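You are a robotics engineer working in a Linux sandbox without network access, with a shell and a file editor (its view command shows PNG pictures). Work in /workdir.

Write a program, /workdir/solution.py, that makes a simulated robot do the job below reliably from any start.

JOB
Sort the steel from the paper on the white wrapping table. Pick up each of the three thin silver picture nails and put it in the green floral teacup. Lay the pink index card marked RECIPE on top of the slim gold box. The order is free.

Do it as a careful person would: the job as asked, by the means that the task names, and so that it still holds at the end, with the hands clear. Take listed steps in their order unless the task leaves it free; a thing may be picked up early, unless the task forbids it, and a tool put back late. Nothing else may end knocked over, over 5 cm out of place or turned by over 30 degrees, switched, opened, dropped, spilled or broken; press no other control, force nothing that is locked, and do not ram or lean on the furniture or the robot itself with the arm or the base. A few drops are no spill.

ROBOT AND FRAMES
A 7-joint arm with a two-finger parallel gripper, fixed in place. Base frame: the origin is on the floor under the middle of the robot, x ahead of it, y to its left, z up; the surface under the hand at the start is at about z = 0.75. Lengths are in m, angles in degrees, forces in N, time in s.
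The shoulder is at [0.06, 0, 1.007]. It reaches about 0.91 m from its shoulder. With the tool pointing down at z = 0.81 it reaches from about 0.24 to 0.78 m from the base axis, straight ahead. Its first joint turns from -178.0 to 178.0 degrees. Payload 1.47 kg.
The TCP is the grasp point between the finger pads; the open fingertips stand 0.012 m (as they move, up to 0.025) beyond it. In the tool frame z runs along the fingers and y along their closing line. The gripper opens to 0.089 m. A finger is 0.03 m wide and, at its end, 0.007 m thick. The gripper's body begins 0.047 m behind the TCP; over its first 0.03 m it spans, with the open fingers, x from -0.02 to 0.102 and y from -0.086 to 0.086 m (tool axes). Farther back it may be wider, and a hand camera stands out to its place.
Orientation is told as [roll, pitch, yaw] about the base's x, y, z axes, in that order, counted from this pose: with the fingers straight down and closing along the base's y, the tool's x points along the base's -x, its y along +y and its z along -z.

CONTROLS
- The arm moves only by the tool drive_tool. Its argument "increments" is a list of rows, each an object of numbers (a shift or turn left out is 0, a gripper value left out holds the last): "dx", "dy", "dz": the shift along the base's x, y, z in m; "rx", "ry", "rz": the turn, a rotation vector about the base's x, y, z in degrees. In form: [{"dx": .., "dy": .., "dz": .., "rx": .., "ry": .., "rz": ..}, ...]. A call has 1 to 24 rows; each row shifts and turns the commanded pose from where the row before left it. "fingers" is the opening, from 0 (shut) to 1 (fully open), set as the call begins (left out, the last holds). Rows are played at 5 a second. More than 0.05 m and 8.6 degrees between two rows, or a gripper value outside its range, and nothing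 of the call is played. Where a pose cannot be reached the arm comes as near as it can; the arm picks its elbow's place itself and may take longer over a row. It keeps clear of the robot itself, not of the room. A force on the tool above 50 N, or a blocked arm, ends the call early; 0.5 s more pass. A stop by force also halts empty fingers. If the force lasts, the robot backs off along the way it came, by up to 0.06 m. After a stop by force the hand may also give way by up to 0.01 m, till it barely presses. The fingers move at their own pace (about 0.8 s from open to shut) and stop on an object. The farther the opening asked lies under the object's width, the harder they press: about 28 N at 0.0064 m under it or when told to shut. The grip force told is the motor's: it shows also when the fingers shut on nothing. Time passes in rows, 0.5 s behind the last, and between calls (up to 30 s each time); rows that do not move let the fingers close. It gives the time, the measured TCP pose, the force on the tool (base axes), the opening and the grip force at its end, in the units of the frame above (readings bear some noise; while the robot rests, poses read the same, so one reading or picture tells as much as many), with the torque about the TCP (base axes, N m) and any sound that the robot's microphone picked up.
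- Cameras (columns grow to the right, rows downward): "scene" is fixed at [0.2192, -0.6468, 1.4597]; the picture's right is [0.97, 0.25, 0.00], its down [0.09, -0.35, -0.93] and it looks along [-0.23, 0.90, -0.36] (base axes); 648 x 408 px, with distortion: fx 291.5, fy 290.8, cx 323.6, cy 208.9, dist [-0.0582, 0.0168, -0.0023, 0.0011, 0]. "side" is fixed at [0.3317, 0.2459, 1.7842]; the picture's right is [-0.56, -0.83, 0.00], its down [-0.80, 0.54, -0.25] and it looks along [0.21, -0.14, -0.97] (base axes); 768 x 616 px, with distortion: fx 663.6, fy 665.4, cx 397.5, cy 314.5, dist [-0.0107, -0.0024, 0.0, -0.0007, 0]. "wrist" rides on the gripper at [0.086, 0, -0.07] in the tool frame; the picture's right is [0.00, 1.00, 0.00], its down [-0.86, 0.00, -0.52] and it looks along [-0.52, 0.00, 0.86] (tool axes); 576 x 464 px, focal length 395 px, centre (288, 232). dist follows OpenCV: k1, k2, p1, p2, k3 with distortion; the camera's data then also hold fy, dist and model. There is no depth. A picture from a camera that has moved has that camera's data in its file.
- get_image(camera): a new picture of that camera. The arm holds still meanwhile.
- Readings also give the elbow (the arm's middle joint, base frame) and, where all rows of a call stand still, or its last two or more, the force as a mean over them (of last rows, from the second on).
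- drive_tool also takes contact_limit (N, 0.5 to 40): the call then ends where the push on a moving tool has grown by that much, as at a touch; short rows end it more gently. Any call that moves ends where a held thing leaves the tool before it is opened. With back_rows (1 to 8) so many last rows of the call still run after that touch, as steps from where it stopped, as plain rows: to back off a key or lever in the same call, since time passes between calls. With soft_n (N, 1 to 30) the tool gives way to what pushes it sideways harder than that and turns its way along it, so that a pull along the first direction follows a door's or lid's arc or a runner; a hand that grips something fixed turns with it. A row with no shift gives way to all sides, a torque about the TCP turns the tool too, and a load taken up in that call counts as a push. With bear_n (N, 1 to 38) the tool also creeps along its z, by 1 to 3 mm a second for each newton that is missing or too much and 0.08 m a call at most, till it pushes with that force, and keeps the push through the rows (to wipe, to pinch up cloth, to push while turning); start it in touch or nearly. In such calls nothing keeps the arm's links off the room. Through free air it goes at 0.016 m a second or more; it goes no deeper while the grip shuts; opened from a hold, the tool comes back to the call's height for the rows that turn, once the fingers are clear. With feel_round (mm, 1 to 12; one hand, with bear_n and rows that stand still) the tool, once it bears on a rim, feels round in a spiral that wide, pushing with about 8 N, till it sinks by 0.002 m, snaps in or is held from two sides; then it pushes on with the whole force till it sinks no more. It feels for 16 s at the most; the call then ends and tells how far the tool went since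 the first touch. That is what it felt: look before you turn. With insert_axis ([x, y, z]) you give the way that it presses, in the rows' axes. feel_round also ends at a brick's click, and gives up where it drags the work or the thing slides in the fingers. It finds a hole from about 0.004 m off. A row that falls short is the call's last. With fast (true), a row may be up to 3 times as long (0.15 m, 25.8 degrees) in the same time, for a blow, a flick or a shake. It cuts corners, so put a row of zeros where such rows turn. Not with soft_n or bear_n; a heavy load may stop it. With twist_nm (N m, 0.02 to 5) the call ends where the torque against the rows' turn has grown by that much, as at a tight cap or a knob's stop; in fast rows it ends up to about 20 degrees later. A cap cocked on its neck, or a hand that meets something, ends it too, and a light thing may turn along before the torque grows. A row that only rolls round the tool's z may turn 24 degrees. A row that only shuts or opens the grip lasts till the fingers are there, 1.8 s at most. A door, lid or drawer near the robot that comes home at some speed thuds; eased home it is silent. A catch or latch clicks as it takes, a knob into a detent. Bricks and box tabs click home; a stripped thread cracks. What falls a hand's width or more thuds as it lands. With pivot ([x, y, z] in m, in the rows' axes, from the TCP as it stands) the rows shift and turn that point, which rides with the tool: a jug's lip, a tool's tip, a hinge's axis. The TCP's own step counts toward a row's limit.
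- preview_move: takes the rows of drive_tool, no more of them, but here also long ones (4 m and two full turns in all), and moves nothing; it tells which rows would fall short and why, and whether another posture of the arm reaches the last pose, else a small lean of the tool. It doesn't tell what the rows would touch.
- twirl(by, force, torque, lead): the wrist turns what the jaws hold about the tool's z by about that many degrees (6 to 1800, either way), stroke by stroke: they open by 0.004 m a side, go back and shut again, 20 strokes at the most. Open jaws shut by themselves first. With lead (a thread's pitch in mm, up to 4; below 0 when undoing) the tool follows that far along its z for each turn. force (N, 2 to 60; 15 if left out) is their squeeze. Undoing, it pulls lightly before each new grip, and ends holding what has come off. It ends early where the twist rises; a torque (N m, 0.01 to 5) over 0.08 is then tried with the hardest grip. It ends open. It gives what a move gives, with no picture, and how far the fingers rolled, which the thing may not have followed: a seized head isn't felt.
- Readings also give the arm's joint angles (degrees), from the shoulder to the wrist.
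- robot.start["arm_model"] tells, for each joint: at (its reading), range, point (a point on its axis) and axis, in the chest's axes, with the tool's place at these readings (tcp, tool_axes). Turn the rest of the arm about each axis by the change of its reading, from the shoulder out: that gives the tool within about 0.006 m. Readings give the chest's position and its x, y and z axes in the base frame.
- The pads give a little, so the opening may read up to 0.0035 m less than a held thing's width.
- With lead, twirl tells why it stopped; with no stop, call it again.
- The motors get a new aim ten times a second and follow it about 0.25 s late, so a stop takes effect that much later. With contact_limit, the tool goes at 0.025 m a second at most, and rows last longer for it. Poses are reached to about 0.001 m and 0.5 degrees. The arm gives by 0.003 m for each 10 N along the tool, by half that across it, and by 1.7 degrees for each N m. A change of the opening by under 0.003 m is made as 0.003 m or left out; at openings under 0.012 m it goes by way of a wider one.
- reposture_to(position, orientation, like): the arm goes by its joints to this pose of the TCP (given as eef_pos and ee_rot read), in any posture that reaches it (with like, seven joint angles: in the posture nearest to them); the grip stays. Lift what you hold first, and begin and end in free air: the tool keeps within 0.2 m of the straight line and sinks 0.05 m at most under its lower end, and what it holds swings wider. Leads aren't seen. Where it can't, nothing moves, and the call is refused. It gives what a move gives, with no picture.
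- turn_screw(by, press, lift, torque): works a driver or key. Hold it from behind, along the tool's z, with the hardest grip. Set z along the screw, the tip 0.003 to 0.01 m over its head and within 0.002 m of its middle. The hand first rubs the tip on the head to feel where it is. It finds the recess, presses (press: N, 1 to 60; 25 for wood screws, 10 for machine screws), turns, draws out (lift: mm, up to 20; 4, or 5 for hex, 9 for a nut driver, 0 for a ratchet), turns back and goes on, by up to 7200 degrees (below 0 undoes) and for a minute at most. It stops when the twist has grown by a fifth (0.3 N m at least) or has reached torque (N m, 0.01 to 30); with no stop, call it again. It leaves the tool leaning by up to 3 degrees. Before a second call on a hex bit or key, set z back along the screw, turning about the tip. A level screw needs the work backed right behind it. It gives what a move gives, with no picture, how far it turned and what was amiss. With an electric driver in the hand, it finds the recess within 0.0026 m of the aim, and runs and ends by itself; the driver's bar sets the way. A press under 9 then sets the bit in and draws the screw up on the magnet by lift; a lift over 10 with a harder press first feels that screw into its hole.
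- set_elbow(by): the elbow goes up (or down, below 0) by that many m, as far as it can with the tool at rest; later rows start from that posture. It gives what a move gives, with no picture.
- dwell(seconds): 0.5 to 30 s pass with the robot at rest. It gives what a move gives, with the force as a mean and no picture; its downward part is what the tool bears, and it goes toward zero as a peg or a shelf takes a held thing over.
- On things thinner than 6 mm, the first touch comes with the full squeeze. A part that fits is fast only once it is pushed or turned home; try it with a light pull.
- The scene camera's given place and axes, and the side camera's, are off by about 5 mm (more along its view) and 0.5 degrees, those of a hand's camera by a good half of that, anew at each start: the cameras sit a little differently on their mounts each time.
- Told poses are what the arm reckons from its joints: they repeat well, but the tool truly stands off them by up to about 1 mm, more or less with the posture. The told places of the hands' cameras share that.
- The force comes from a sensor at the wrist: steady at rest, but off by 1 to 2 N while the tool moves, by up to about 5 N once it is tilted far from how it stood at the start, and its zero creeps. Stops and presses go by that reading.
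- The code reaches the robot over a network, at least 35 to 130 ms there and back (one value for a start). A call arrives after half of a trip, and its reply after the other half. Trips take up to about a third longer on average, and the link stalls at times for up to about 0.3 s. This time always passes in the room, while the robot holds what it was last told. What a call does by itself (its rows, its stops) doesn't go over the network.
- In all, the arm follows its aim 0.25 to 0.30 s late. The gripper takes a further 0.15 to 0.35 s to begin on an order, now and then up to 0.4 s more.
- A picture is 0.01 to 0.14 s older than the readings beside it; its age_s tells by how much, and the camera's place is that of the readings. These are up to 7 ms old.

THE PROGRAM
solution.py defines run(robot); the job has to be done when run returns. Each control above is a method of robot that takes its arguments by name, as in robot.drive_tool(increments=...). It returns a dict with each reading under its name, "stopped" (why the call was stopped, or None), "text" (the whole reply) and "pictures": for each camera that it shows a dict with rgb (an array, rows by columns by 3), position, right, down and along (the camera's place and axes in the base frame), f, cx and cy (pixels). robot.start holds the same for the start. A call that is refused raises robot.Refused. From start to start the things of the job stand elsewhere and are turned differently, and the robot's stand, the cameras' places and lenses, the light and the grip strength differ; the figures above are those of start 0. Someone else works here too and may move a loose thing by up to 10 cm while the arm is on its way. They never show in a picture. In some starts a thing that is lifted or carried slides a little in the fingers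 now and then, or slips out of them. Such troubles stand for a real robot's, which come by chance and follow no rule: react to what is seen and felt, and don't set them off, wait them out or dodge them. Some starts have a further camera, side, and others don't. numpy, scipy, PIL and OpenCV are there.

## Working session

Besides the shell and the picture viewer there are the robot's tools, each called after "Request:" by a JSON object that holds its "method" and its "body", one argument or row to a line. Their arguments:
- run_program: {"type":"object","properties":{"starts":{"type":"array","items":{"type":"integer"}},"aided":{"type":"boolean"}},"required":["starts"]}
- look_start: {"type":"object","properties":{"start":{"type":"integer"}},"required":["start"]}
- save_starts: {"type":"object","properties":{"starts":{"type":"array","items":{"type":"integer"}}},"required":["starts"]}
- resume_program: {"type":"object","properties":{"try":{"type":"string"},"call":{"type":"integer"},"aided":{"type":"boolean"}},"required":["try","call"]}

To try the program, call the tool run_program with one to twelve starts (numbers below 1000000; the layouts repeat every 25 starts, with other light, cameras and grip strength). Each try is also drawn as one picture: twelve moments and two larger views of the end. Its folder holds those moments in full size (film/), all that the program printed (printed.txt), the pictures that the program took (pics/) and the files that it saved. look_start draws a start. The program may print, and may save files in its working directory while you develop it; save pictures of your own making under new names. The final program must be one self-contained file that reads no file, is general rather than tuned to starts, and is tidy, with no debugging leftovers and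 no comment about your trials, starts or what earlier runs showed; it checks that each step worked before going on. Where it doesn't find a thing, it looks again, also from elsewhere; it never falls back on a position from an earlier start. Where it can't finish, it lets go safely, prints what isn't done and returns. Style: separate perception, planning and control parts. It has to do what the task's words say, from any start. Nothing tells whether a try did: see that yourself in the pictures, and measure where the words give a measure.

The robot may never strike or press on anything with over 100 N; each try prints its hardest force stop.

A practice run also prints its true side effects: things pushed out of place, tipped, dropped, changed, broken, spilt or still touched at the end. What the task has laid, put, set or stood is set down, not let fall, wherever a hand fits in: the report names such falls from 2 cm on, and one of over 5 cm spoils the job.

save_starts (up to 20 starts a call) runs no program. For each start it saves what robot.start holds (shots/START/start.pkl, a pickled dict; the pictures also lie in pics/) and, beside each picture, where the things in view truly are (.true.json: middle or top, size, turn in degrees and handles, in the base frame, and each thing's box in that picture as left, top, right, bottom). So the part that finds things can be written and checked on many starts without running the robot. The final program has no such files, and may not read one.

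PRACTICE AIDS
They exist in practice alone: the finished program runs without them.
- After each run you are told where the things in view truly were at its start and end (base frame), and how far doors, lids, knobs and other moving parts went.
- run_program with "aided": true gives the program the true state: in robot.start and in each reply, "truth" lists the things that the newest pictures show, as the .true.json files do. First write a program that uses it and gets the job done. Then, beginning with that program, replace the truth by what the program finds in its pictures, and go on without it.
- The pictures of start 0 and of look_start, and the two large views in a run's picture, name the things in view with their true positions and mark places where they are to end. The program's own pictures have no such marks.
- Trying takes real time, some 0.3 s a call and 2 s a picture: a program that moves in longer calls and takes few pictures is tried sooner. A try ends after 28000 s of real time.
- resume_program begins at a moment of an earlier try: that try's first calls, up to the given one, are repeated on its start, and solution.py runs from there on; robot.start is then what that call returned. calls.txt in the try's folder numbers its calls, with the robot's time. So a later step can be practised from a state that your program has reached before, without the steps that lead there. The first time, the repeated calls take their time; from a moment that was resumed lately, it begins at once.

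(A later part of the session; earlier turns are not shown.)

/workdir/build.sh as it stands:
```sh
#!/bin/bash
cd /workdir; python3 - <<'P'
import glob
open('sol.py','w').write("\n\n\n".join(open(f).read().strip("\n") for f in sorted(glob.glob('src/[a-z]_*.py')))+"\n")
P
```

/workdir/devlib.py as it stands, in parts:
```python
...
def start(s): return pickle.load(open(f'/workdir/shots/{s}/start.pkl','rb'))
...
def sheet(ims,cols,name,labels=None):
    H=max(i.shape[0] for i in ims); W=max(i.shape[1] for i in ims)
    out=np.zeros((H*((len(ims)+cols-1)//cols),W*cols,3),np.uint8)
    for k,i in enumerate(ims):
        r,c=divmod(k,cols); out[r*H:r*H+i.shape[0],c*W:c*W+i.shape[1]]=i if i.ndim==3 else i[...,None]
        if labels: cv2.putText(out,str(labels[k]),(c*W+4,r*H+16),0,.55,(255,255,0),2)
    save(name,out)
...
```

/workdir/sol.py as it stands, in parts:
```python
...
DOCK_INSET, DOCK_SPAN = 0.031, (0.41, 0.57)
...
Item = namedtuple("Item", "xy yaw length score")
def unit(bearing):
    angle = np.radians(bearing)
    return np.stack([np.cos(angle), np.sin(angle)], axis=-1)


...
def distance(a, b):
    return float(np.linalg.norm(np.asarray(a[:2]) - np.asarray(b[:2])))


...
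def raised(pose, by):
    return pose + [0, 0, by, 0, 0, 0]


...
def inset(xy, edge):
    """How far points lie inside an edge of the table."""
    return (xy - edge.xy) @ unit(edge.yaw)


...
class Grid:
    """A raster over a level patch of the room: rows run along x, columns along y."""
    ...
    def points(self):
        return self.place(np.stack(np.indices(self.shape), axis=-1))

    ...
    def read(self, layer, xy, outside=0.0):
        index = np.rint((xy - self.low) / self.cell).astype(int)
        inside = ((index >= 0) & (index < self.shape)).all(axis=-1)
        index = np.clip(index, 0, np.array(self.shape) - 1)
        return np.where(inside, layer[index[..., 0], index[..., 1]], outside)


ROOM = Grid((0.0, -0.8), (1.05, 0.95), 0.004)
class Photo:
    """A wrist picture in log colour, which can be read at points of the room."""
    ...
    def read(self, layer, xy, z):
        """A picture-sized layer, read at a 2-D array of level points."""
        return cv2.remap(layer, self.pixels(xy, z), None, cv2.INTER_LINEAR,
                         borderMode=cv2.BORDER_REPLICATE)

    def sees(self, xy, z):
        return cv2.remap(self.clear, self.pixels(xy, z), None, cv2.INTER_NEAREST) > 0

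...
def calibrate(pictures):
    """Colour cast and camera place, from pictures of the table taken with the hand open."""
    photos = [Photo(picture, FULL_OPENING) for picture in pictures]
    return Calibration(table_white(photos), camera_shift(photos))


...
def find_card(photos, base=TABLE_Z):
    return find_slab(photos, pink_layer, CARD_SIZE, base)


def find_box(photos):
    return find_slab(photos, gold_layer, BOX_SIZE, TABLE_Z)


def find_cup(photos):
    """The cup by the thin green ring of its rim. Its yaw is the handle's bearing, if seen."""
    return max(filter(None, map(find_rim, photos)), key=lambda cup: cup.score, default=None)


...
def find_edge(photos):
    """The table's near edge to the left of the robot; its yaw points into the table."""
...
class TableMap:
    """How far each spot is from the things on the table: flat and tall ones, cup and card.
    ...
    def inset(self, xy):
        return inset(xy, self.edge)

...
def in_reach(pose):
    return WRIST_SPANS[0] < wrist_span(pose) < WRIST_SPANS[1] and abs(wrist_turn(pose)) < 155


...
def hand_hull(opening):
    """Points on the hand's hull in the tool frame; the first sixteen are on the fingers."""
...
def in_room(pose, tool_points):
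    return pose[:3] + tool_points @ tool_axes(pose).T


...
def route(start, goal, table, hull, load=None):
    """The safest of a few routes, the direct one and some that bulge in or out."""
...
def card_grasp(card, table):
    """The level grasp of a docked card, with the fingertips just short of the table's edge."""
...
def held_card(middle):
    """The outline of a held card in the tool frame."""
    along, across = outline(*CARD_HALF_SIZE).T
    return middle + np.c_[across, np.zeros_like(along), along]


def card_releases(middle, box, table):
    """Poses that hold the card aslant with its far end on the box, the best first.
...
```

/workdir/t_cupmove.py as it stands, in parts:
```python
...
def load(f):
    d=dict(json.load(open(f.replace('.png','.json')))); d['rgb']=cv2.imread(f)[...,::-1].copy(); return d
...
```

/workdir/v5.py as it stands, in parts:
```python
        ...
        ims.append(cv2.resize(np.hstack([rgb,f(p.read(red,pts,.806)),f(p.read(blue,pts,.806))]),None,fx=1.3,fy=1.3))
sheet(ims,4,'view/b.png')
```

View /workdir/runs/022_start4004/film.png

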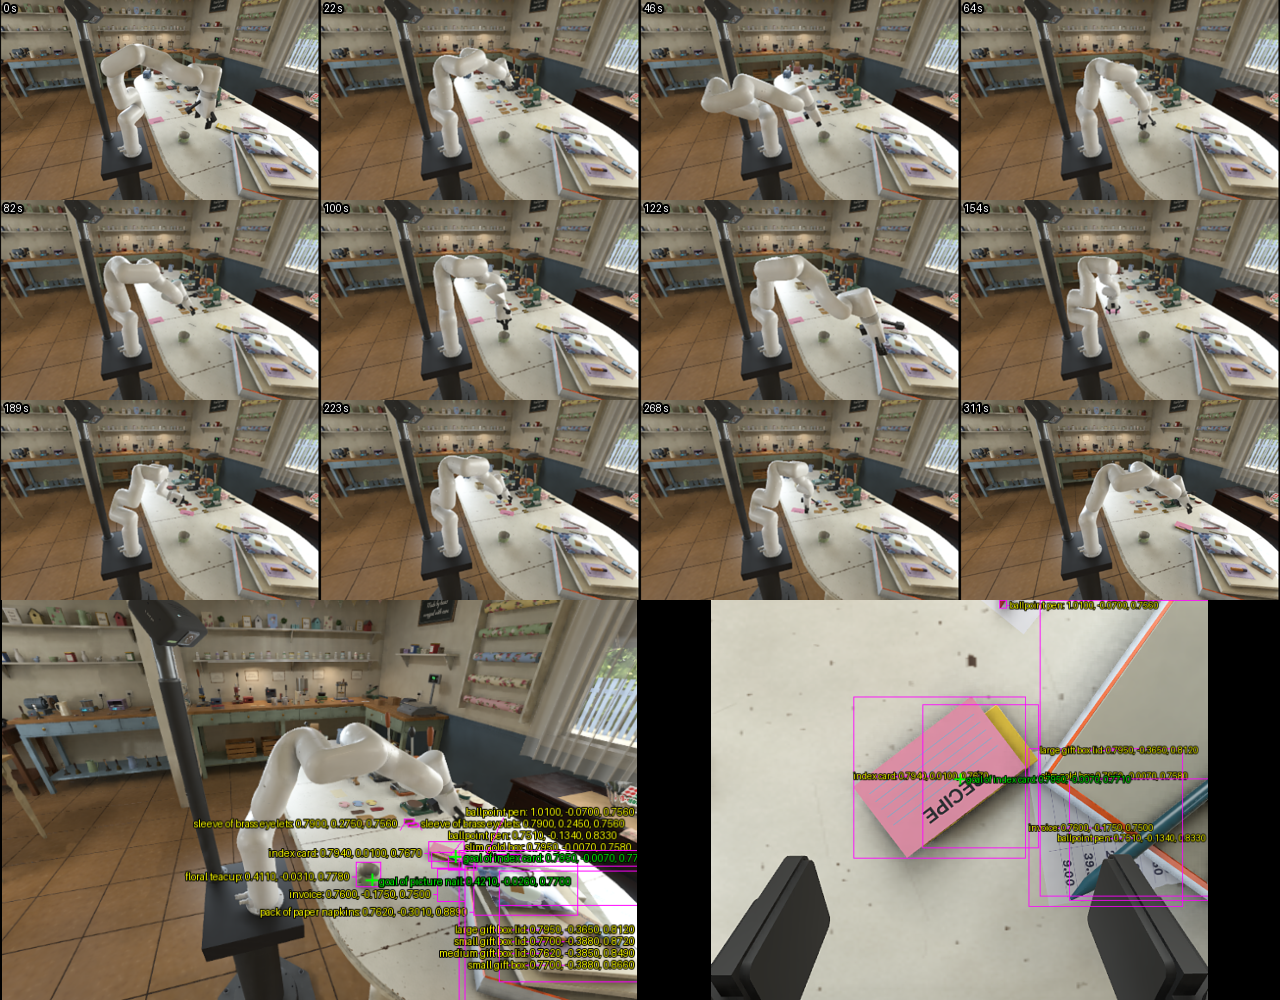

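```bash
cd /workdir && cat t_all.py; ls runs/022_start4004/pics | grep wrist.png | tr '\n' ' '; sed -n 100,188p runs/022_start4004/calls.txt | tr '\n' ';'
```

```text
import glob,cv2,devlib,sys
fs=sorted(glob.glob(f'/workdir/runs/{sys.argv[1]}/pics/*_wrist.png'))[int(sys.argv[3]):int(sys.argv[4])]
devlib.sheet([cv2.resize(cv2.imread(f)[...,::-1],None,fx=.4,fy=.4,interpolation=cv2.INTER_AREA) for f in fs],8,sys.argv[2],[f.split('/')[-1][:3] for f in fs])
000_wrist.png 004_wrist.png 006_wrist.png 008_wrist.png 010_wrist.png 014_wrist.png 016_wrist.png 019_wrist.png 021_wrist.png 024_wrist.png 033_wrist.png 036_wrist.png 039_wrist.png 043_wrist.png 046_wrist.png 055_wrist.png 058_wrist.png 061_wrist.png 065_wrist.png 068_wrist.png 078_wrist.png 082_wrist.png 084_wrist.png 090_wrist.png 093_wrist.png 095_wrist.png 097_wrist.png 100_wrist.png 104_wrist.png 106_wrist.png 109_wrist.png 112_wrist.png 115_wrist.png 124_wrist.png 133_wrist.png 136_wrist.png 146_wrist.png 148_wrist.png 150_wrist.png 152_wrist.png 154_wrist.png 157_wrist.png 159_wrist.png 162_wrist.png 164_wrist.png 167_wrist.png 170_wrist.png 172_wrist.png 181_wrist.png 191_wrist.png 200_wrist.png 202_wrist.png 213_wrist.png 220_wrist.png 100 156.4 s drive_tool;101 158.0 s drive_tool;102 158.1 s get_image;103 158.3 s preview_move;104 161.5 s drive_tool;105 163.7 s drive_tool;106 166.8 s drive_tool;107 167.6 s drive_tool;108 168.9 s drive_tool;109 171.6 s drive_tool;110 171.6 s get_image;111 175.2 s drive_tool;112 175.2 s get_image;113 177.0 s drive_tool;114 178.4 s drive_tool;115 180.9 s drive_tool;116 182.5 s drive_tool;117 184.1 s drive_tool;118 184.3 s preview_move;119 189.3 s drive_tool;120 192.3 s drive_tool;121 192.3 s get_image;122 193.8 s drive_tool;123 193.8 s get_image;124 195.1 s drive_tool;125 195.2 s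 get_image;126 196.7 s drive_tool;127 196.7 s get_image;128 198.3 s drive_tool;129 198.3 s get_image;130 200.1 s drive_tool;131 200.1 s get_image;132 201.9 s drive_tool;133 201.9 s get_image;134 204.3 s drive_tool;135 205.8 s reposture_to;136 205.8 s get_image;137 208.6 s drive_tool;138 208.7 s get_image;139 211.5 s drive_tool;140 211.5 s get_image;141 213.7 s drive_tool;142 215.9 s reposture_to;143 215.9 s get_image;144 222.5 s drive_tool;145 222.6 s get_image;146 222.9 s preview_move;147 225.6 s drive_tool;148 228.1 s drive_tool;149 233.1 s drive_tool;150 234.5 s drive_tool;151 237.2 s drive_tool;152 237.2 s get_image;153 237.9 s preview_move;154 240.7 s drive_tool;155 242.8 s drive_tool;156 254.5 s drive_tool;157 256.5 s drive_tool;158 257.3 s drive_tool;159 258.7 s drive_tool;160 261.9 s drive_tool;161 261.9 s get_image;162 262.2 s preview_move;163 265.8 s drive_tool;164 267.9 s drive_tool;165 273.3 s drive_tool;166 274.1 s drive_tool;167 275.5 s drive_tool;168 278.3 s drive_tool;169 278.3 s get_image;170 281.1 s drive_tool;171 281.2 s get_image;172 282.9 s drive_tool;173 284.4 s drive_tool;174 287.0 s drive_tool;175 288.4 s drive_tool;176 290.0 s drive_tool;177 290.1 s preview_move;178 295.6 s drive_tool;179 299.2 s drive_tool;180 299.2 s get_image;181 301.8 s drive_tool;182 303.2 s drive_tool;183 304.4 s drive_tool;184 305.8 s drive_tool;185 307.4 s drive_tool;186 310.6 s drive_tool;187 310.6 s get_image;
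```

```bash
cd /workdir && python3 - <<'EOF'
import cv2,devlib,json,numpy as np
ns=['136','146','148','150','152','154','157','167','170','172','181','191']
R='runs/022_start4004/pics/'
for n in ns: print(n,json.load(open(R+n+'_wrist.json'))['position'])
devlib.sheet([cv2.resize(cv2.imread(R+n+'_wrist.png')[...,::-1],None,fx=.8,fy=.8,interpolation=cv2.INTER_AREA) for n in ns],4,'view/a.png',ns)
EOF
```

```text
136 [0.0894, 0.4905, 0.9029]
146 [0.2561, 0.3895, 1.02]
148 [0.2532, 0.3837, 1.1309]
150 [0.256, 0.3898, 1.0197]
152 [0.1512, 0.3378, 1.0898]
154 [0.3376, 0.2131, 1.0901]
157 [0.4096, 0.0124, 1.0901]
167 [0.5561, 0.3721, 1.0898]
170 [0.3331, 0.5571, 1.0898]
172 [0.5939, 0.2749, 1.0194]
181 [0.5802, 0.2269, 1.019]
191 [0.3388, 0.3791, 1.0196]
```

View /workdir/view/a.png

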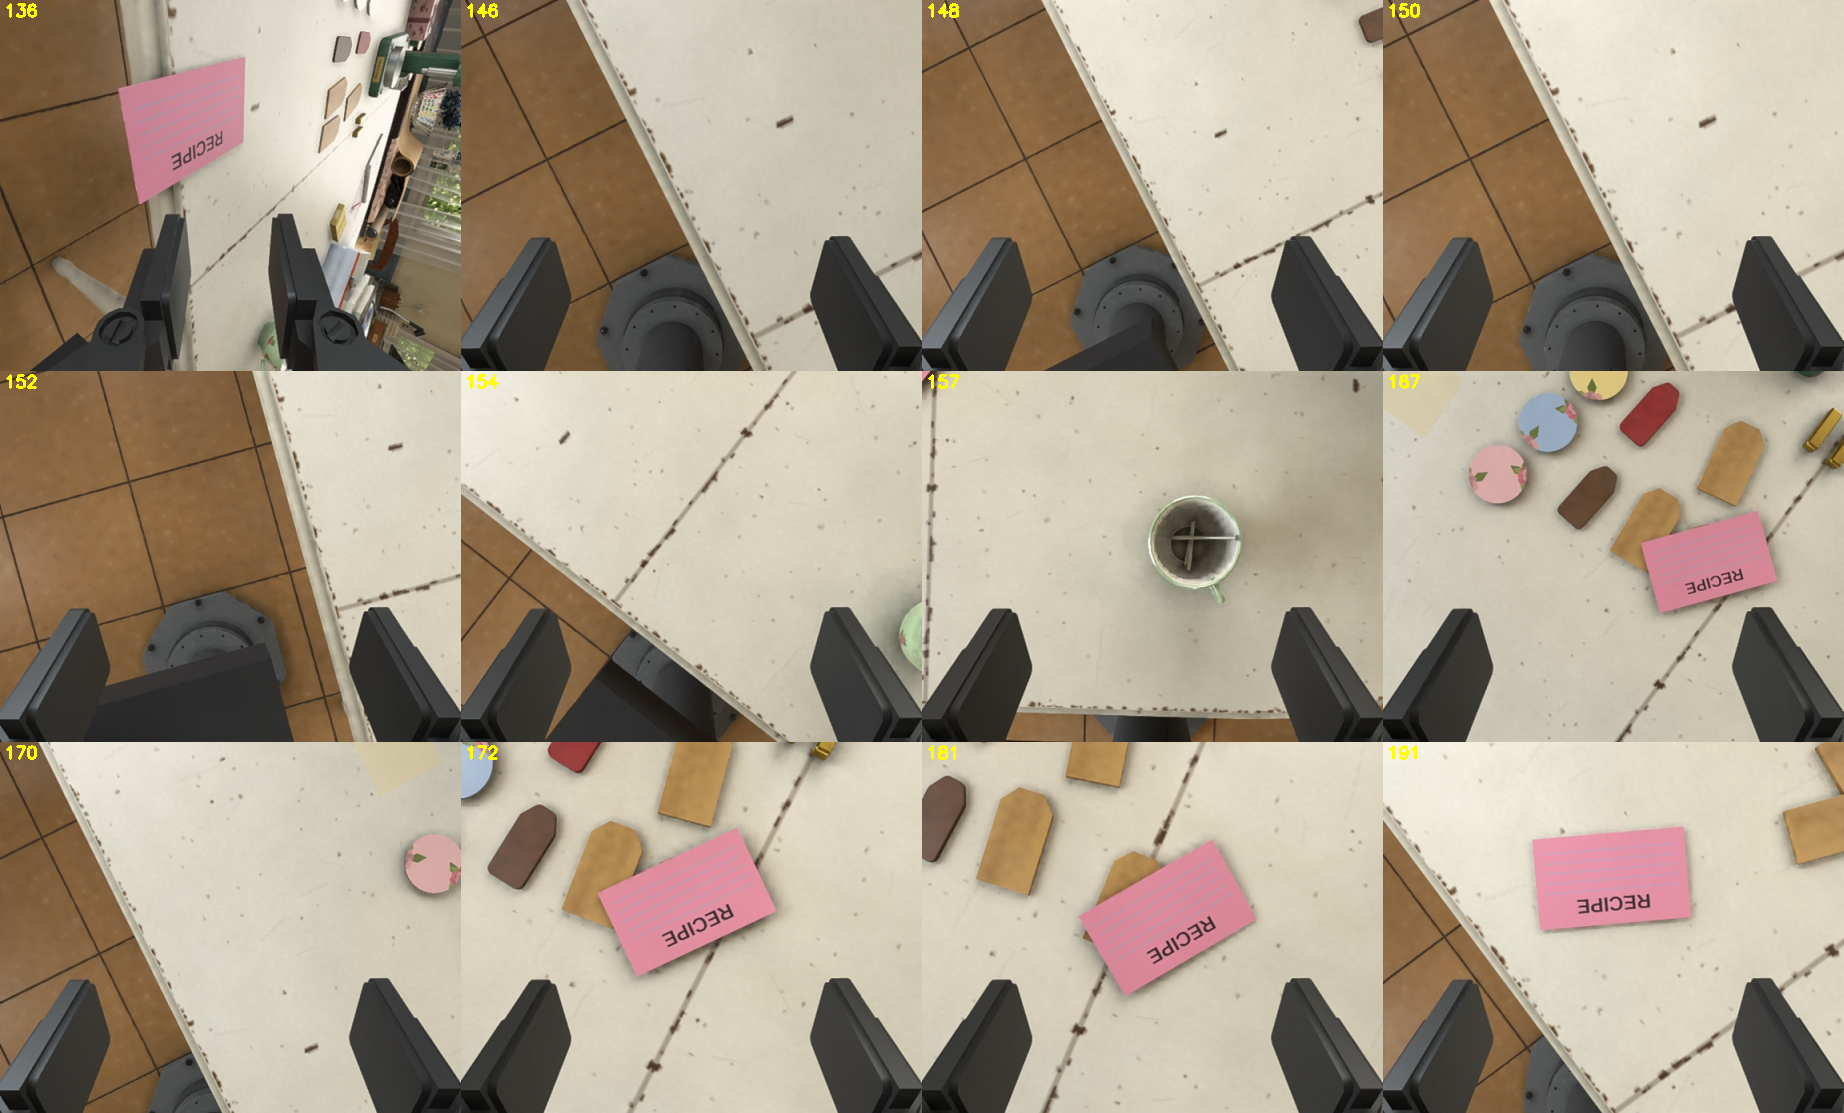

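```bash
cd /workdir && cat > ul.py <<'EOF'
"""pictures of unaided runs"""
import json, cv2, numpy as np, glob, sol as S
def load(f):
    d=dict(json.load(open(f.replace('.png','.json')))); d['rgb']=cv2.imread(f)[...,::-1].copy(); return d
def first_survey(d):
    fs=sorted(glob.glob(d+'/pics/*_wrist.png')); pics=[load(f) for f in fs[1:9]]
    cal=S.calibrate(pics); photos=[S.Photo(p,S.FULL_OPENING,cal) for p in pics]
    edge=S.find_edge(photos); cup=S.find_cup(photos); box=S.find_box(photos); card=S.find_card(photos)
    return dict(cal=cal,edge=edge,cup=cup,box=box,card=card,table=S.TableMap(photos,edge,cup,box,card))
EOF
cat > t_4004.py <<'EOF'
from ul import *
W=first_survey('runs/022_start4004'); R='runs/022_start4004/pics/'
g=S.Grid((.38,.12),(.8,.5),.001); tiles=[]
for n in ('019','172','181','191'):
    pic=load(R+n+'_wrist.png'); p=S.Photo(pic,S.FULL_OPENING,W['cal'])
    im=p.read(pic['rgb'],g.points(),.754)*np.uint8(p.sees(g.points(),.754))[...,None]
    m=np.uint8(S.ROOM.read(W['table'].to_flat,g.points())<0)
    cv2.drawContours(im,cv2.findContours(m,cv2.RETR_LIST,cv2.CHAIN_APPROX_NONE)[0],-1,(0,0,255),1)
    print(n,S.find_card([p])); tiles.append(im)
cv2.imwrite('view/a.png',np.hstack(tiles)[...,::-1])
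EOF
python3 t_4004.py
cat > t_maps.py <<'EOF'
from ul import *
import pickle
from multiprocessing import Pool
def one(d): return int(d.split('start')[1])%25,first_survey(d)
if __name__=='__main__':
    cv2.setNumThreads(1)
    with Pool(2) as p: M=dict(p.map(one,sorted(glob.glob('runs/021_*')+glob.glob('runs/022_*')+['runs/020_start2023'])))
    pickle.dump(M,open('maps.pkl','wb')); print(sorted(M))
EOF
time python3 t_maps.py
cat > t_routes.py <<'EOF'
from ul import *
import pickle,time,sys
from sol import *
M=pickle.load(open('maps.pkl','rb')); tiles=[]; tot=[]
for k in sorted(M):
    W=M[k]; T=W['table']; e=W['edge']; y=np.clip(W['card'].xy[1],.42,.55)
    xy=e.xy+unit(e.yaw+90)*(y-e.xy[1])+DOCK_INSET*unit(e.yaw)
    grasp=card_grasp(Item(xy,e.yaw,0,0),T); load=held_card(grasp.middle)
    if hasattr(T,'set_card'): T.set_card(None)
    goal=raised(card_releases(grasp.middle,W['box'],T)[0].pose,.04); start=raised(grasp.pose,.04)
    t=time.time(); path=route(start,goal,T,hand_hull(0),load); t=time.time()-t
    im=np.full(ROOM.shape+(3,),255,np.uint8); im[T.to_flat<0]=(200,160,90); im[T.to_tall<0]=(90,90,90); im[T.to_cup<0]=(0,160,0); im[T.inset(ROOM.points())<0]=(170,120,120)
    over=0;L=0;last=None
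    for p in path:
        q=in_room(p,load)[:,:2]; c=q.mean(axis=0)
        d=0 if last is None else distance(c,last); last=c; L+=d
        bad=np.minimum(ROOM.read(T.to_flat,q),ROOM.read(T.to_cup,q)).min()<.01 and distance(c,W['box'].xy)>.15
        over+=d*bad
        cv2.polylines(im,[cv2.convexHull(np.int32((q-ROOM.low)/ROOM.cell)[:,::-1].copy())],True,(255,0,0) if bad else (230,120,220),1)
    tot.append((over,L)); print(k,round(over,2),round(L,2),len(path),round(t,1),sum(not in_reach(p) for p in path),round(max(p[2] for p in path),2),end=' | ')
    im=im[20:250,90:370].copy(); cv2.putText(im,str(k),(3,14),0,.5,(0,0,0)); tiles.append(im)
print('\nshare',np.sum(tot,axis=0))
cv2.imwrite('view/b.png',np.vstack([np.hstack(tiles[i:i+5]) for i in range(0,25,5)])[...,::-1])
EOF
python3 t_routes.py
```

```text
019 None
172 Item(xy=array([0.60991083, 0.28615552]), yaw=np.float64(-37.49731391726536), length=0.127, score=np.float64(0.9605181553212864))
181 Item(xy=array([0.59073996, 0.21649221]), yaw=np.float64(-36.27371335932588), length=0.127, score=np.float64(0.9665844297020091))
191 Item(xy=array([0.36109559, 0.40921815]), yaw=np.float64(-31.530541163720244), length=0.127, score=np.float64(0.9715286989605777))
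[0, 1, 2, 3, 4, 5, 6, 7, 8, 9, 10, 11, 12, 13, 14, 15, 16, 17, 18, 19, 20, 21, 22, 23, 24]
0 0.22 0.69 32 0.1 0 0.89 | 1 0.16 0.7 33 0.1 0 0.89 | 2 0.39 0.78 30 0.1 0 0.89 | 3 0.22 0.68 29 0.1 0 0.89 | 4 0.27 0.73 34 0.1 0 0.89 | 5 0.34 0.78 32 0.1 0 0.89 | 6 0.41 0.82 34 0.1 0 0.89 | 7 0.41 0.81 34 0.1 0 0.89 | 8 0.45 0.83 34 0.1 0 0.89 | 9 0.3 0.77 32 0.1 0 0.89 | 10 0.22 0.71 30 0.1 0 0.89 | 11 0.23 0.68 31 0.1 0 0.89 | 12 0.45 0.83 34 0.1 0 0.89 | 13 0.33 0.77 32 0.1 0 0.89 | 14 0.45 0.83 34 0.1 0 0.89 | 15 0.21 0.7 30 0.1 0 0.89 | 16 0.24 0.73 31 0.1 0 0.89 | 17 0.33 0.77 32 0.1 0 0.89 | 18 0.29 0.91 59 0.1 0 0.97 | 19 0.17 0.66 31 0.1 0 0.89 | 20 0.24 0.69 30 0.1 0 0.89 | 21 0.31 0.76 31 0.1 0 0.89 | 22 0.34 0.78 32 0.1 0 0.89 | 23 0.34 0.79 32 0.1 0 0.89 | 24 0.34 0.78 32 0.1 0 0.89 | 
share [ 7.68013903 18.96326149]
real	1m4.664s
user	2m3.433s
sys	0m1.459s
```

View /workdir/view/a.png

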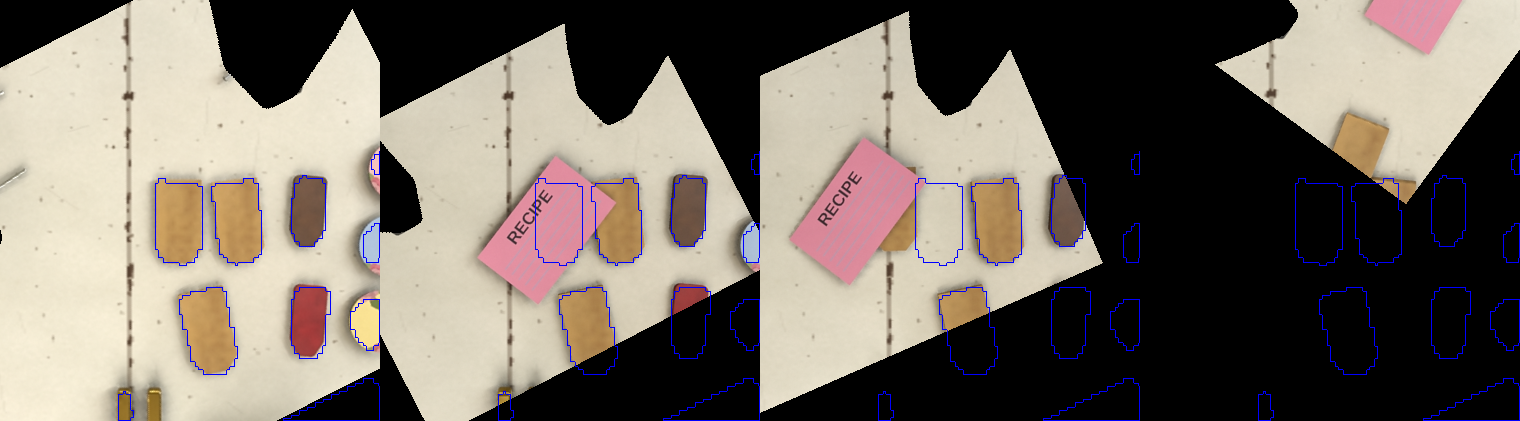

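View /workdir/view/b.png

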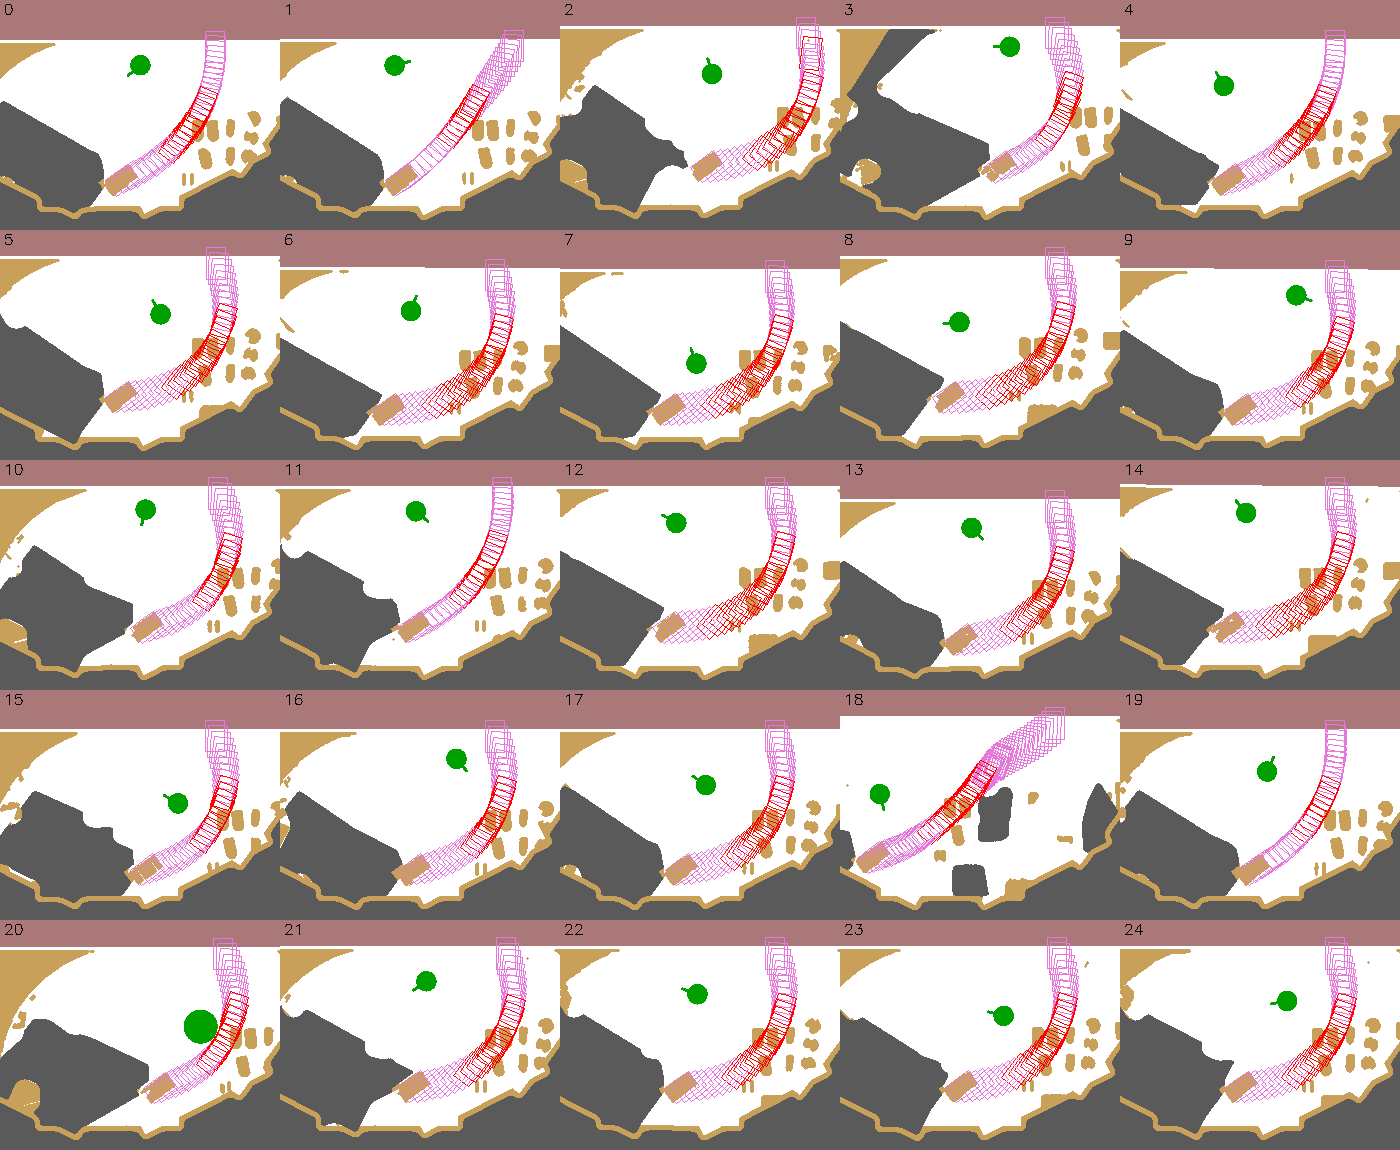

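```bash
cd /workdir && cat dev.sh; ls src; cat src/zz* 2>/dev/null | head -120; python3 - <<'EOF'
import pickle
s=pickle.load(open('/workdir/shots/0/start.pkl','rb'))
for j in s['arm_model']['joints'] if isinstance(s['arm_model'],dict) and 'joints' in s['arm_model'] else []: print(j['range'])
print(type(s['arm_model']), list(s['arm_model'])[:5])
EOF
grep -l "slipped" runs/*/printed.txt; grep -h -B3 "slipped" runs/01[5-8]*/log.txt | cut -c1-160 | head -40
```

```text
#!/bin/bash
cd /workdir; ./build.sh; cat sol.py devtail.py > solution.py
a_common.py
b_photo.py
c_nails.py
d_things.py
e_table.py
f_plan.py
g_control.py
h_job.py
<class 'dict'> ['at', 'range', 'point', 'axis', 'slides']
runs/012_start100/printed.txt
runs/015_start127/printed.txt
runs/018_start158/printed.txt
runs/019_start1009/printed.txt
runs/022_start4004/printed.txt
< take_card ([0.148, 0.469, 0.751, 88.02, 0.0, -90.0], [0.0, 0.0, 0.064])
> lower_onto_box []
151    t219 24  [0.5865, 0.2915, 0.879] [68.0, -0.0, -134.0] F [-2.0, 3.5, -3.3] w 0.0 q [33, 40, 22, 96, -82, 86, 45] stopped in row 24: the held thing left th
< lower_onto_box RAISED Setback('it slipped out of the fingers')
--
< take_card ([0.15, 0.423, 0.751, 89.016, 0.0, -90.0], [0.0, 0.0, 0.068])
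> lower_onto_box []
142    t215 24  [0.3904, 0.3145, 0.8671] [77.0, -0.0, -116.0] F [0.1, 0.0, 0.1] w 0.0 q [49, 26, 26, 128, -82, 93, 64] stopped in row 18: the held thing left th
< lower_onto_box RAISED Setback('it slipped out of the fingers')
```

```bash
cd /workdir && cat devtail.py; python3 - <<'EOF'
import pickle
s=pickle.load(open('/workdir/shots/0/start.pkl','rb'))
print(s['arm_model']['range'])
EOF
grep -n -E "^(>|<)|slipped" runs/012_start100/log.txt | grep -B3 slipped | cut -c1-150; sed -n '/slipped/,$p' runs/015_start127/log.txt | cut -c1-170 | head -70
```

```text
# ---- dev logging ----
import pickle as _pk, time as _time
_LOG = open("log.txt", "w"); _SHOTS = []
def _log(*a): print(*a, file=_LOG, flush=True)
def _r(x, n=3): return np.round(np.array(x, float), n).tolist()
def _item(i): return None if i is None else (_r(i.xy), None if i.yaw is None else round(float(i.yaw), 1), round(float(i.length), 3), round(float(i.score), 3))
class _Spy:
    def __init__(s, r): s.r = r; s.start = r.start; s.Refused = r.Refused; s.n = 0; s.last = r.start
    def __getattr__(s, name):
        def call(**k):
            s.n += 1
            try: r = getattr(s.r, name)(**k)
            except s.r.Refused as e: _log(s.n, name, "REFUSED", e); raise
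            if name == "get_image":
                p = dict(r["pictures"]["wrist"]); p.pop("rgb"); _SHOTS.append(dict(n=s.n, width=s.last["gripper_width"], pos=s.last["eef_pos"], rot=s.last["ee_rot"], truth=r.get("truth"), pic=p))
                _pk.dump(_SHOTS, open("shots.pkl", "wb")); _log(s.n, "   pic")
                if "truth" in r and s.last["eef_pos"][2] < 1.0 - .02:
                    _log("       T", [(t["name"][-4:], t["centre"], t.get("yaw"), t.get("tilt")) for t in r["truth"] if "centre" in t and t["name"][-3:] != "pen"])
            elif name == "preview_move":
                if "fall short" in r["text"]: _log(s.n, "   preview", r["text"][:160])
            else:
                s.last = r; o = {a: b for a, b in k.items() if a in ("fingers", "contact_limit")}
                _log(s.n, "   t%.0f" % r["time"], len(k.get("increments", [])) or name, o or "", r["eef_pos"], _r(r["ee_rot"], 0), "F", r["force"], "w", r["gripper_width"], "q", np.round(r["joint angles"]).astype(int).tolist(), (r["stopped"] or "")[:110], r.get("sound") or r.get("sounds") or "")
            return r
        return call
def _wrap(cls, name, after=None):
    f = getattr(cls, name)
    def g(self, *a, **k):
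        _log(">", name, [_item(x) if isinstance(x, Item) else (_r(x) if isinstance(x, Stroke) else x) for x in a if isinstance(x, (Item, str, Stroke))])
        try: r = f(self, *a, **k)
        except Exception as e: _log("<", name, "RAISED", repr(e)); raise
        if after: _log("<", name, after(self, r))
        return r
    setattr(cls, name, g)
_wrap(Job, "survey", lambda j, r: dict(cup=_item(j.cup), box=_item(j.box), card=_item(j.card), edge=_item(j.edge), nails=[_item(n) for n in j.loose_nails], cal=_r(j.calibration.shift, 4)))
_wrap(Job, "look_for", lambda j, r: (_item(j.cup), _item(j.card)))
_wrap(Job, "look_for_nail", lambda j, r: _item(r))
_wrap(Job, "pick_nail", lambda j, r: (_r(r.pose), r.opening, _r(r.middle)))
_wrap(Job, "take_card", lambda j, r: (_r(r.pose), _r(r.middle)))
_wrap(Job, "box_in_place", lambda j, r: (r, _item(j.box)))
_wrap(Job, "lower_onto_box", lambda j, r: _item(j.box))
for _n in ("lower_into_cup", "push", "drag", "check_card", "recover", "dock_card"): _wrap(Job, _n)
def run(robot):
    job = Job(_Spy(robot)); job.do(); job.report(); _pk.dump(tuple(job.calibration), open("cal.pkl", "wb"))
[[-175.0, 175.0], [-116.0, 118.0], [-175.0, 175.0], [-3.0, 181.0], [-175.0, 175.0], [-95.0, 178.0], [-175.0, 175.0]]
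186:> take_card []
195:< take_card ([0.198, 0.422, 0.751, 84.701, 0.0, -90.0], [0.0, 0.0, 0.059])
196:> lower_onto_box []
199:< lower_onto_box RAISED Setback('it slipped out of the fingers')
< lower_onto_box RAISED Setback('it slipped out of the fingers')
> recover []
> check_card []
> look_for ['card']
152    t222 13 {'fingers': 1.0} [0.1943, 0.4128, 0.9162] [0.0, 31.0, -108.0] F [0.6, -0.3, 0.1] w 0.0889 q [60, -18, 15, 157, 16, 9, -11]  
153    pic
       T [('nail', [0.378, 0.167, 0.765], 25.0, 12), ('acup', [0.364, 0.163, 0.778], -165.0, 0), ('nail', [0.377, 0.166, 0.759], -161.0, 8), ('nail', [0.379, 0.159, 0.781
154    t223 3  [0.1918, 0.4046, 1.0265] [-0.0, 31.0, -108.0] F [0.6, -0.6, -0.2] w 0.0889 q [58, -32, 13, 148, 14, 33, -10]  
155    pic
156    t225 3  [0.1944, 0.4133, 0.9153] [-0.0, 31.0, -108.0] F [0.7, -0.5, -0.1] w 0.0889 q [60, -17, 14, 157, 17, 9, -13]  
157    pic
       T [('nail', [0.378, 0.167, 0.765], 25.0, 12), ('acup', [0.364, 0.163, 0.778], -165.0, 0), ('nail', [0.377, 0.166, 0.759], -161.0, 8), ('nail', [0.379, 0.159, 0.781
> survey []
158    t227 4  [0.1403, 0.3018, 0.9859] [0.0, 31.0, -105.0] F [0.4, -0.7, 0.1] w 0.0889 q [64, -61, 12, 169, 17, 42, -12]  
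159    pic
160    t229 5  [0.3063, 0.1921, 0.9862] [0.0, 31.0, -142.0] F [0.2, -0.2, 0.2] w 0.0889 q [34, -60, 5, 169, 7, 40, -5]  
161    pic
162    t231 5  [0.3728, 0.0112, 0.9852] [-0.0, 31.0, -178.0] F [-0.4, 0.2, 0.1] w 0.0889 q [4, -60, -2, 170, -2, 40, 1]  
163    pic
164    t233 5  [0.3153, -0.1791, 0.986] [-0.0, 31.0, 145.0] F [-0.4, 0.8, 0.2] w 0.0889 q [-21, -62, -15, 169, -23, 43, 16]  
165    pic
166    t235 8  [0.6171, -0.1701, 0.9855] [0.0, 31.0, 163.0] F [-0.7, 0.6, -0.5] w 0.0889 q [4, 3, -21, 123, 2, 23, -1]  
167    pic
168    t237 7  [0.6338, 0.1009, 0.9861] [0.0, 31.0, -170.0] F [-0.1, 0.0, 0.4] w 0.0889 q [17, 3, -7, 123, 1, 23, 0]  
169    pic
170    t239 7  [0.5249, 0.3502, 0.9851] [-0.0, 31.0, -143.0] F [0.4, -0.5, 0.2] w 0.0889 q [30, 3, 7, 123, 0, 23, 0]  
171    pic
172    t241 7  [0.3152, 0.5238, 0.9859] [0.0, 31.0, -116.0] F [0.3, -0.8, 0.1] w 0.0889 q [43, 3, 21, 123, -4, 23, 3]  
173    pic
< survey {'cup': ([0.376, 0.166], 195.0, 0.078, 0.052), 'box': ([0.747, 0.143], -54.6, 0.125, 0.85), 'card': ([0.641, 0.247], -39.5, 0.127, 0.968), 'edge': ([0.179, 0.447
174    t248 10  [0.5886, 0.2256, 0.9154] [-1.0, 31.0, -157.0] F [-0.4, 0.2, -0.1] w 0.0889 q [20, 8, 3, 129, 1, 11, -1]  
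175    pic
       T [('nail', [0.378, 0.167, 0.765], 25.0, 12), ('acup', [0.364, 0.163, 0.778], -165.0, 0), ('nail', [0.377, 0.166, 0.759], -161.0, 8), ('nail', [0.379, 0.159, 0.781
< look_for (([0.376, 0.166], 195.0, 0.078, 0.052), ([0.641, 0.245], -39.5, 0.127, 0.972))
> dock_card []
> push [[230.481, 0.038, -7.0, 0.12]]
177    t251 8 {'fingers': 0.5} [0.6792, 0.2908, 0.8035] [0.0, 0.0, -130.0] F [0.2, -0.4, -0.3] w 0.0443 q [23, 54, 3, 63, -3, 63, -24]  
178    t254 7 {'contact_limit': 3.0} [0.6797, 0.2913, 0.7736] [0.0, 0.0, -130.0] F [0.0, -0.4, 0.5] w 0.0443 q [23, 56, 3, 64, -3, 60, -23] stopped in row 7: the force on
179    t260 12 {'contact_limit': 10} [0.5901, 0.1961, 0.7737] [-0.0, 0.0, -177.0] F [0.2, 0.0, -0.1] w 0.0443 q [26, 33, -6, 106, 5, 42, 14]  
180    t260 1  [0.5937, 0.1964, 0.7784] [-0.0, 0.0, -177.0] F [0.5, -0.2, 0.1] w 0.0443 q [26, 33, -6, 104, 5, 42, 14]  
> look_for ['card']
181    t262 4  [0.5936, 0.196, 0.8556] [-0.0, 0.0, -177.0] F [0.3, -0.5, 0.0] w 0.0443 q [26, 26, -6, 102, 4, 52, 15]  
182    t264 5 {'fingers': 1.0} [0.4849, 0.1725, 0.9157] [-0.0, 31.0, -158.0] F [-0.1, -0.3, -0.2] w 0.0886 q [29, -12, -8, 153, -6, 8, 5]  
183    pic
       T [('nail', [0.378, 0.167, 0.765], 25.0, 12), ('acup', [0.364, 0.163, 0.778], -165.0, 0), ('nail', [0.377, 0.166, 0.759], -161.0, 8), ('nail', [0.379, 0.159, 0.781
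< look_for (([0.376, 0.166], 195.0, 0.078, 0.052), ([0.537, 0.201], -87.1, 0.127, 0.971))
> push [[92.863, 0.064, 4.5, 0.258]]
185    t267 13 {'fingers': 0.5} [0.5415, 0.115, 0.8033] [-0.0, -0.0, -87.0] F [0.2, -0.3, -0.1] w 0.0443 q [41, 21, -29, 122, 15, 41, -90]  
186    t269 7 {'contact_limit': 3.0} [0.5421, 0.1163, 0.7733] [-0.0, -0.0, -87.0] F [-0.1, -0.5, 0.9] w 0.0443 q [40, 25, -26, 122, 18, 37, -92] stopped in row 7: the for
187    t282 24 {'contact_limit': 10} [0.4661, 0.3704, 0.7738] [0.0, -0.0, -20.0] F [0.3, -0.3, -0.1] w 0.0443 q [48, 31, -6, 110, 5, 40, -120]  
188    t283 1  [0.4704, 0.3688, 0.7768] [0.0, -0.0, -20.0] F [0.4, -0.1, 0.2] w 0.0443 q [48, 31, -6, 109, 5, 41, -121]  
> look_for ['card']
189    t284 4  [0.4695, 0.368, 0.8561] [0.0, 0.0, -20.0] F [0.4, 0.1, 0.0] w 0.0443 q [50, 22, -8, 107, 4, 51, -120]  
190    t288 16 {'fingers': 1.0} [0.3574, 0.3547, 0.9157] [-0.0, 31.0, -130.0] F [1.0, -0.4, -0.1] w 0.0889 q [43, -11, 9, 152, 7, 8, -5]  
191    pic
       T [('nail', [0.378, 0.167, 0.765], 25.0, 12), ('acup', [0.364, 0.163, 0.778], -165.0, 0), ('nail', [0.377, 0.166, 0.759], -161.0, 8), ('nail', [0.379, 0.159, 0.781
< look_for (([0.376, 0.166], 195.0, 0.078, 0.052), ([0.398, 0.397], -40.7, 0.127, 0.971))
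> push [[139.291, 0.064, 7.0, 0.102]]
193    t292 15 {'fingers': 0.5} [0.4641, 0.3411, 0.8039] [0.0, -0.0, 139.0] F [0.9, -0.7, -0.2] w 0.0443 q [26, 25, 15, 114, -9, 42, 87]  
194    t295 8 {'contact_limit': 3.0} [0.4622, 0.3412, 0.7736] [0.0, -0.0, 139.0] F [0.4, -0.5, 0.6] w 0.0439 q [27, 28, 14, 115, -10, 38, 88] stopped in row 8: the force 
195    t300 11 {'contact_limit': 10} [0.3828, 0.432, 0.7738] [0.0, 0.0, -180.0] F [0.5, 0.0, 0.0] w 0.0443 q [32, 31, 23, 112, -18, 40, 66]  
196    t301 1  [0.3869, 0.4317, 0.778] [0.0, 0.0, -180.0] F [0.4, -0.3, 0.0] w 0.0443 q [32, 31, 23, 111, -18, 41, 65]  
> look_for ['card']
197    t303 4  [0.3867, 0.4317, 0.8562] [0.0, 0.0, -180.0] F [0.7, -0.5, 0.1] w 0.0439 q [30, 23, 26, 109, -13, 51, 62]  
198    t305 10 {'fingers': 1.0} [0.2757, 0.3817, 0.9158] [0.0, 31.0, -119.0] F [0.8, -0.5, 0.3] w 0.0889 q [49, -16, 14, 156, 16, 9, -12]  
199    pic
       T [('nail', [0.378, 0.167, 0.765], 25.0, 12), ('acup', [0.364, 0.163, 0.778], -165.0, 0), ('nail', [0.377, 0.166, 0.759], -161.0, 8), ('nail', [0.379, 0.159, 0.781
< look_for (([0.376, 0.166], 195.0, 0.078, 0.052), ([0.305, 0.418], 0.0, 0.127, 0.974))
> push [[180.004, 0.064, 0.0, 0.096]]
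201    t309 12 {'fingers': 0.5} [0.3915, 0.4196, 0.8046] [0.0, 0.0, 180.0] F [0.1, -0.3, 0.2] w 0.0439 q [25, 28, 29, 112, -19, 44, 65]  
```

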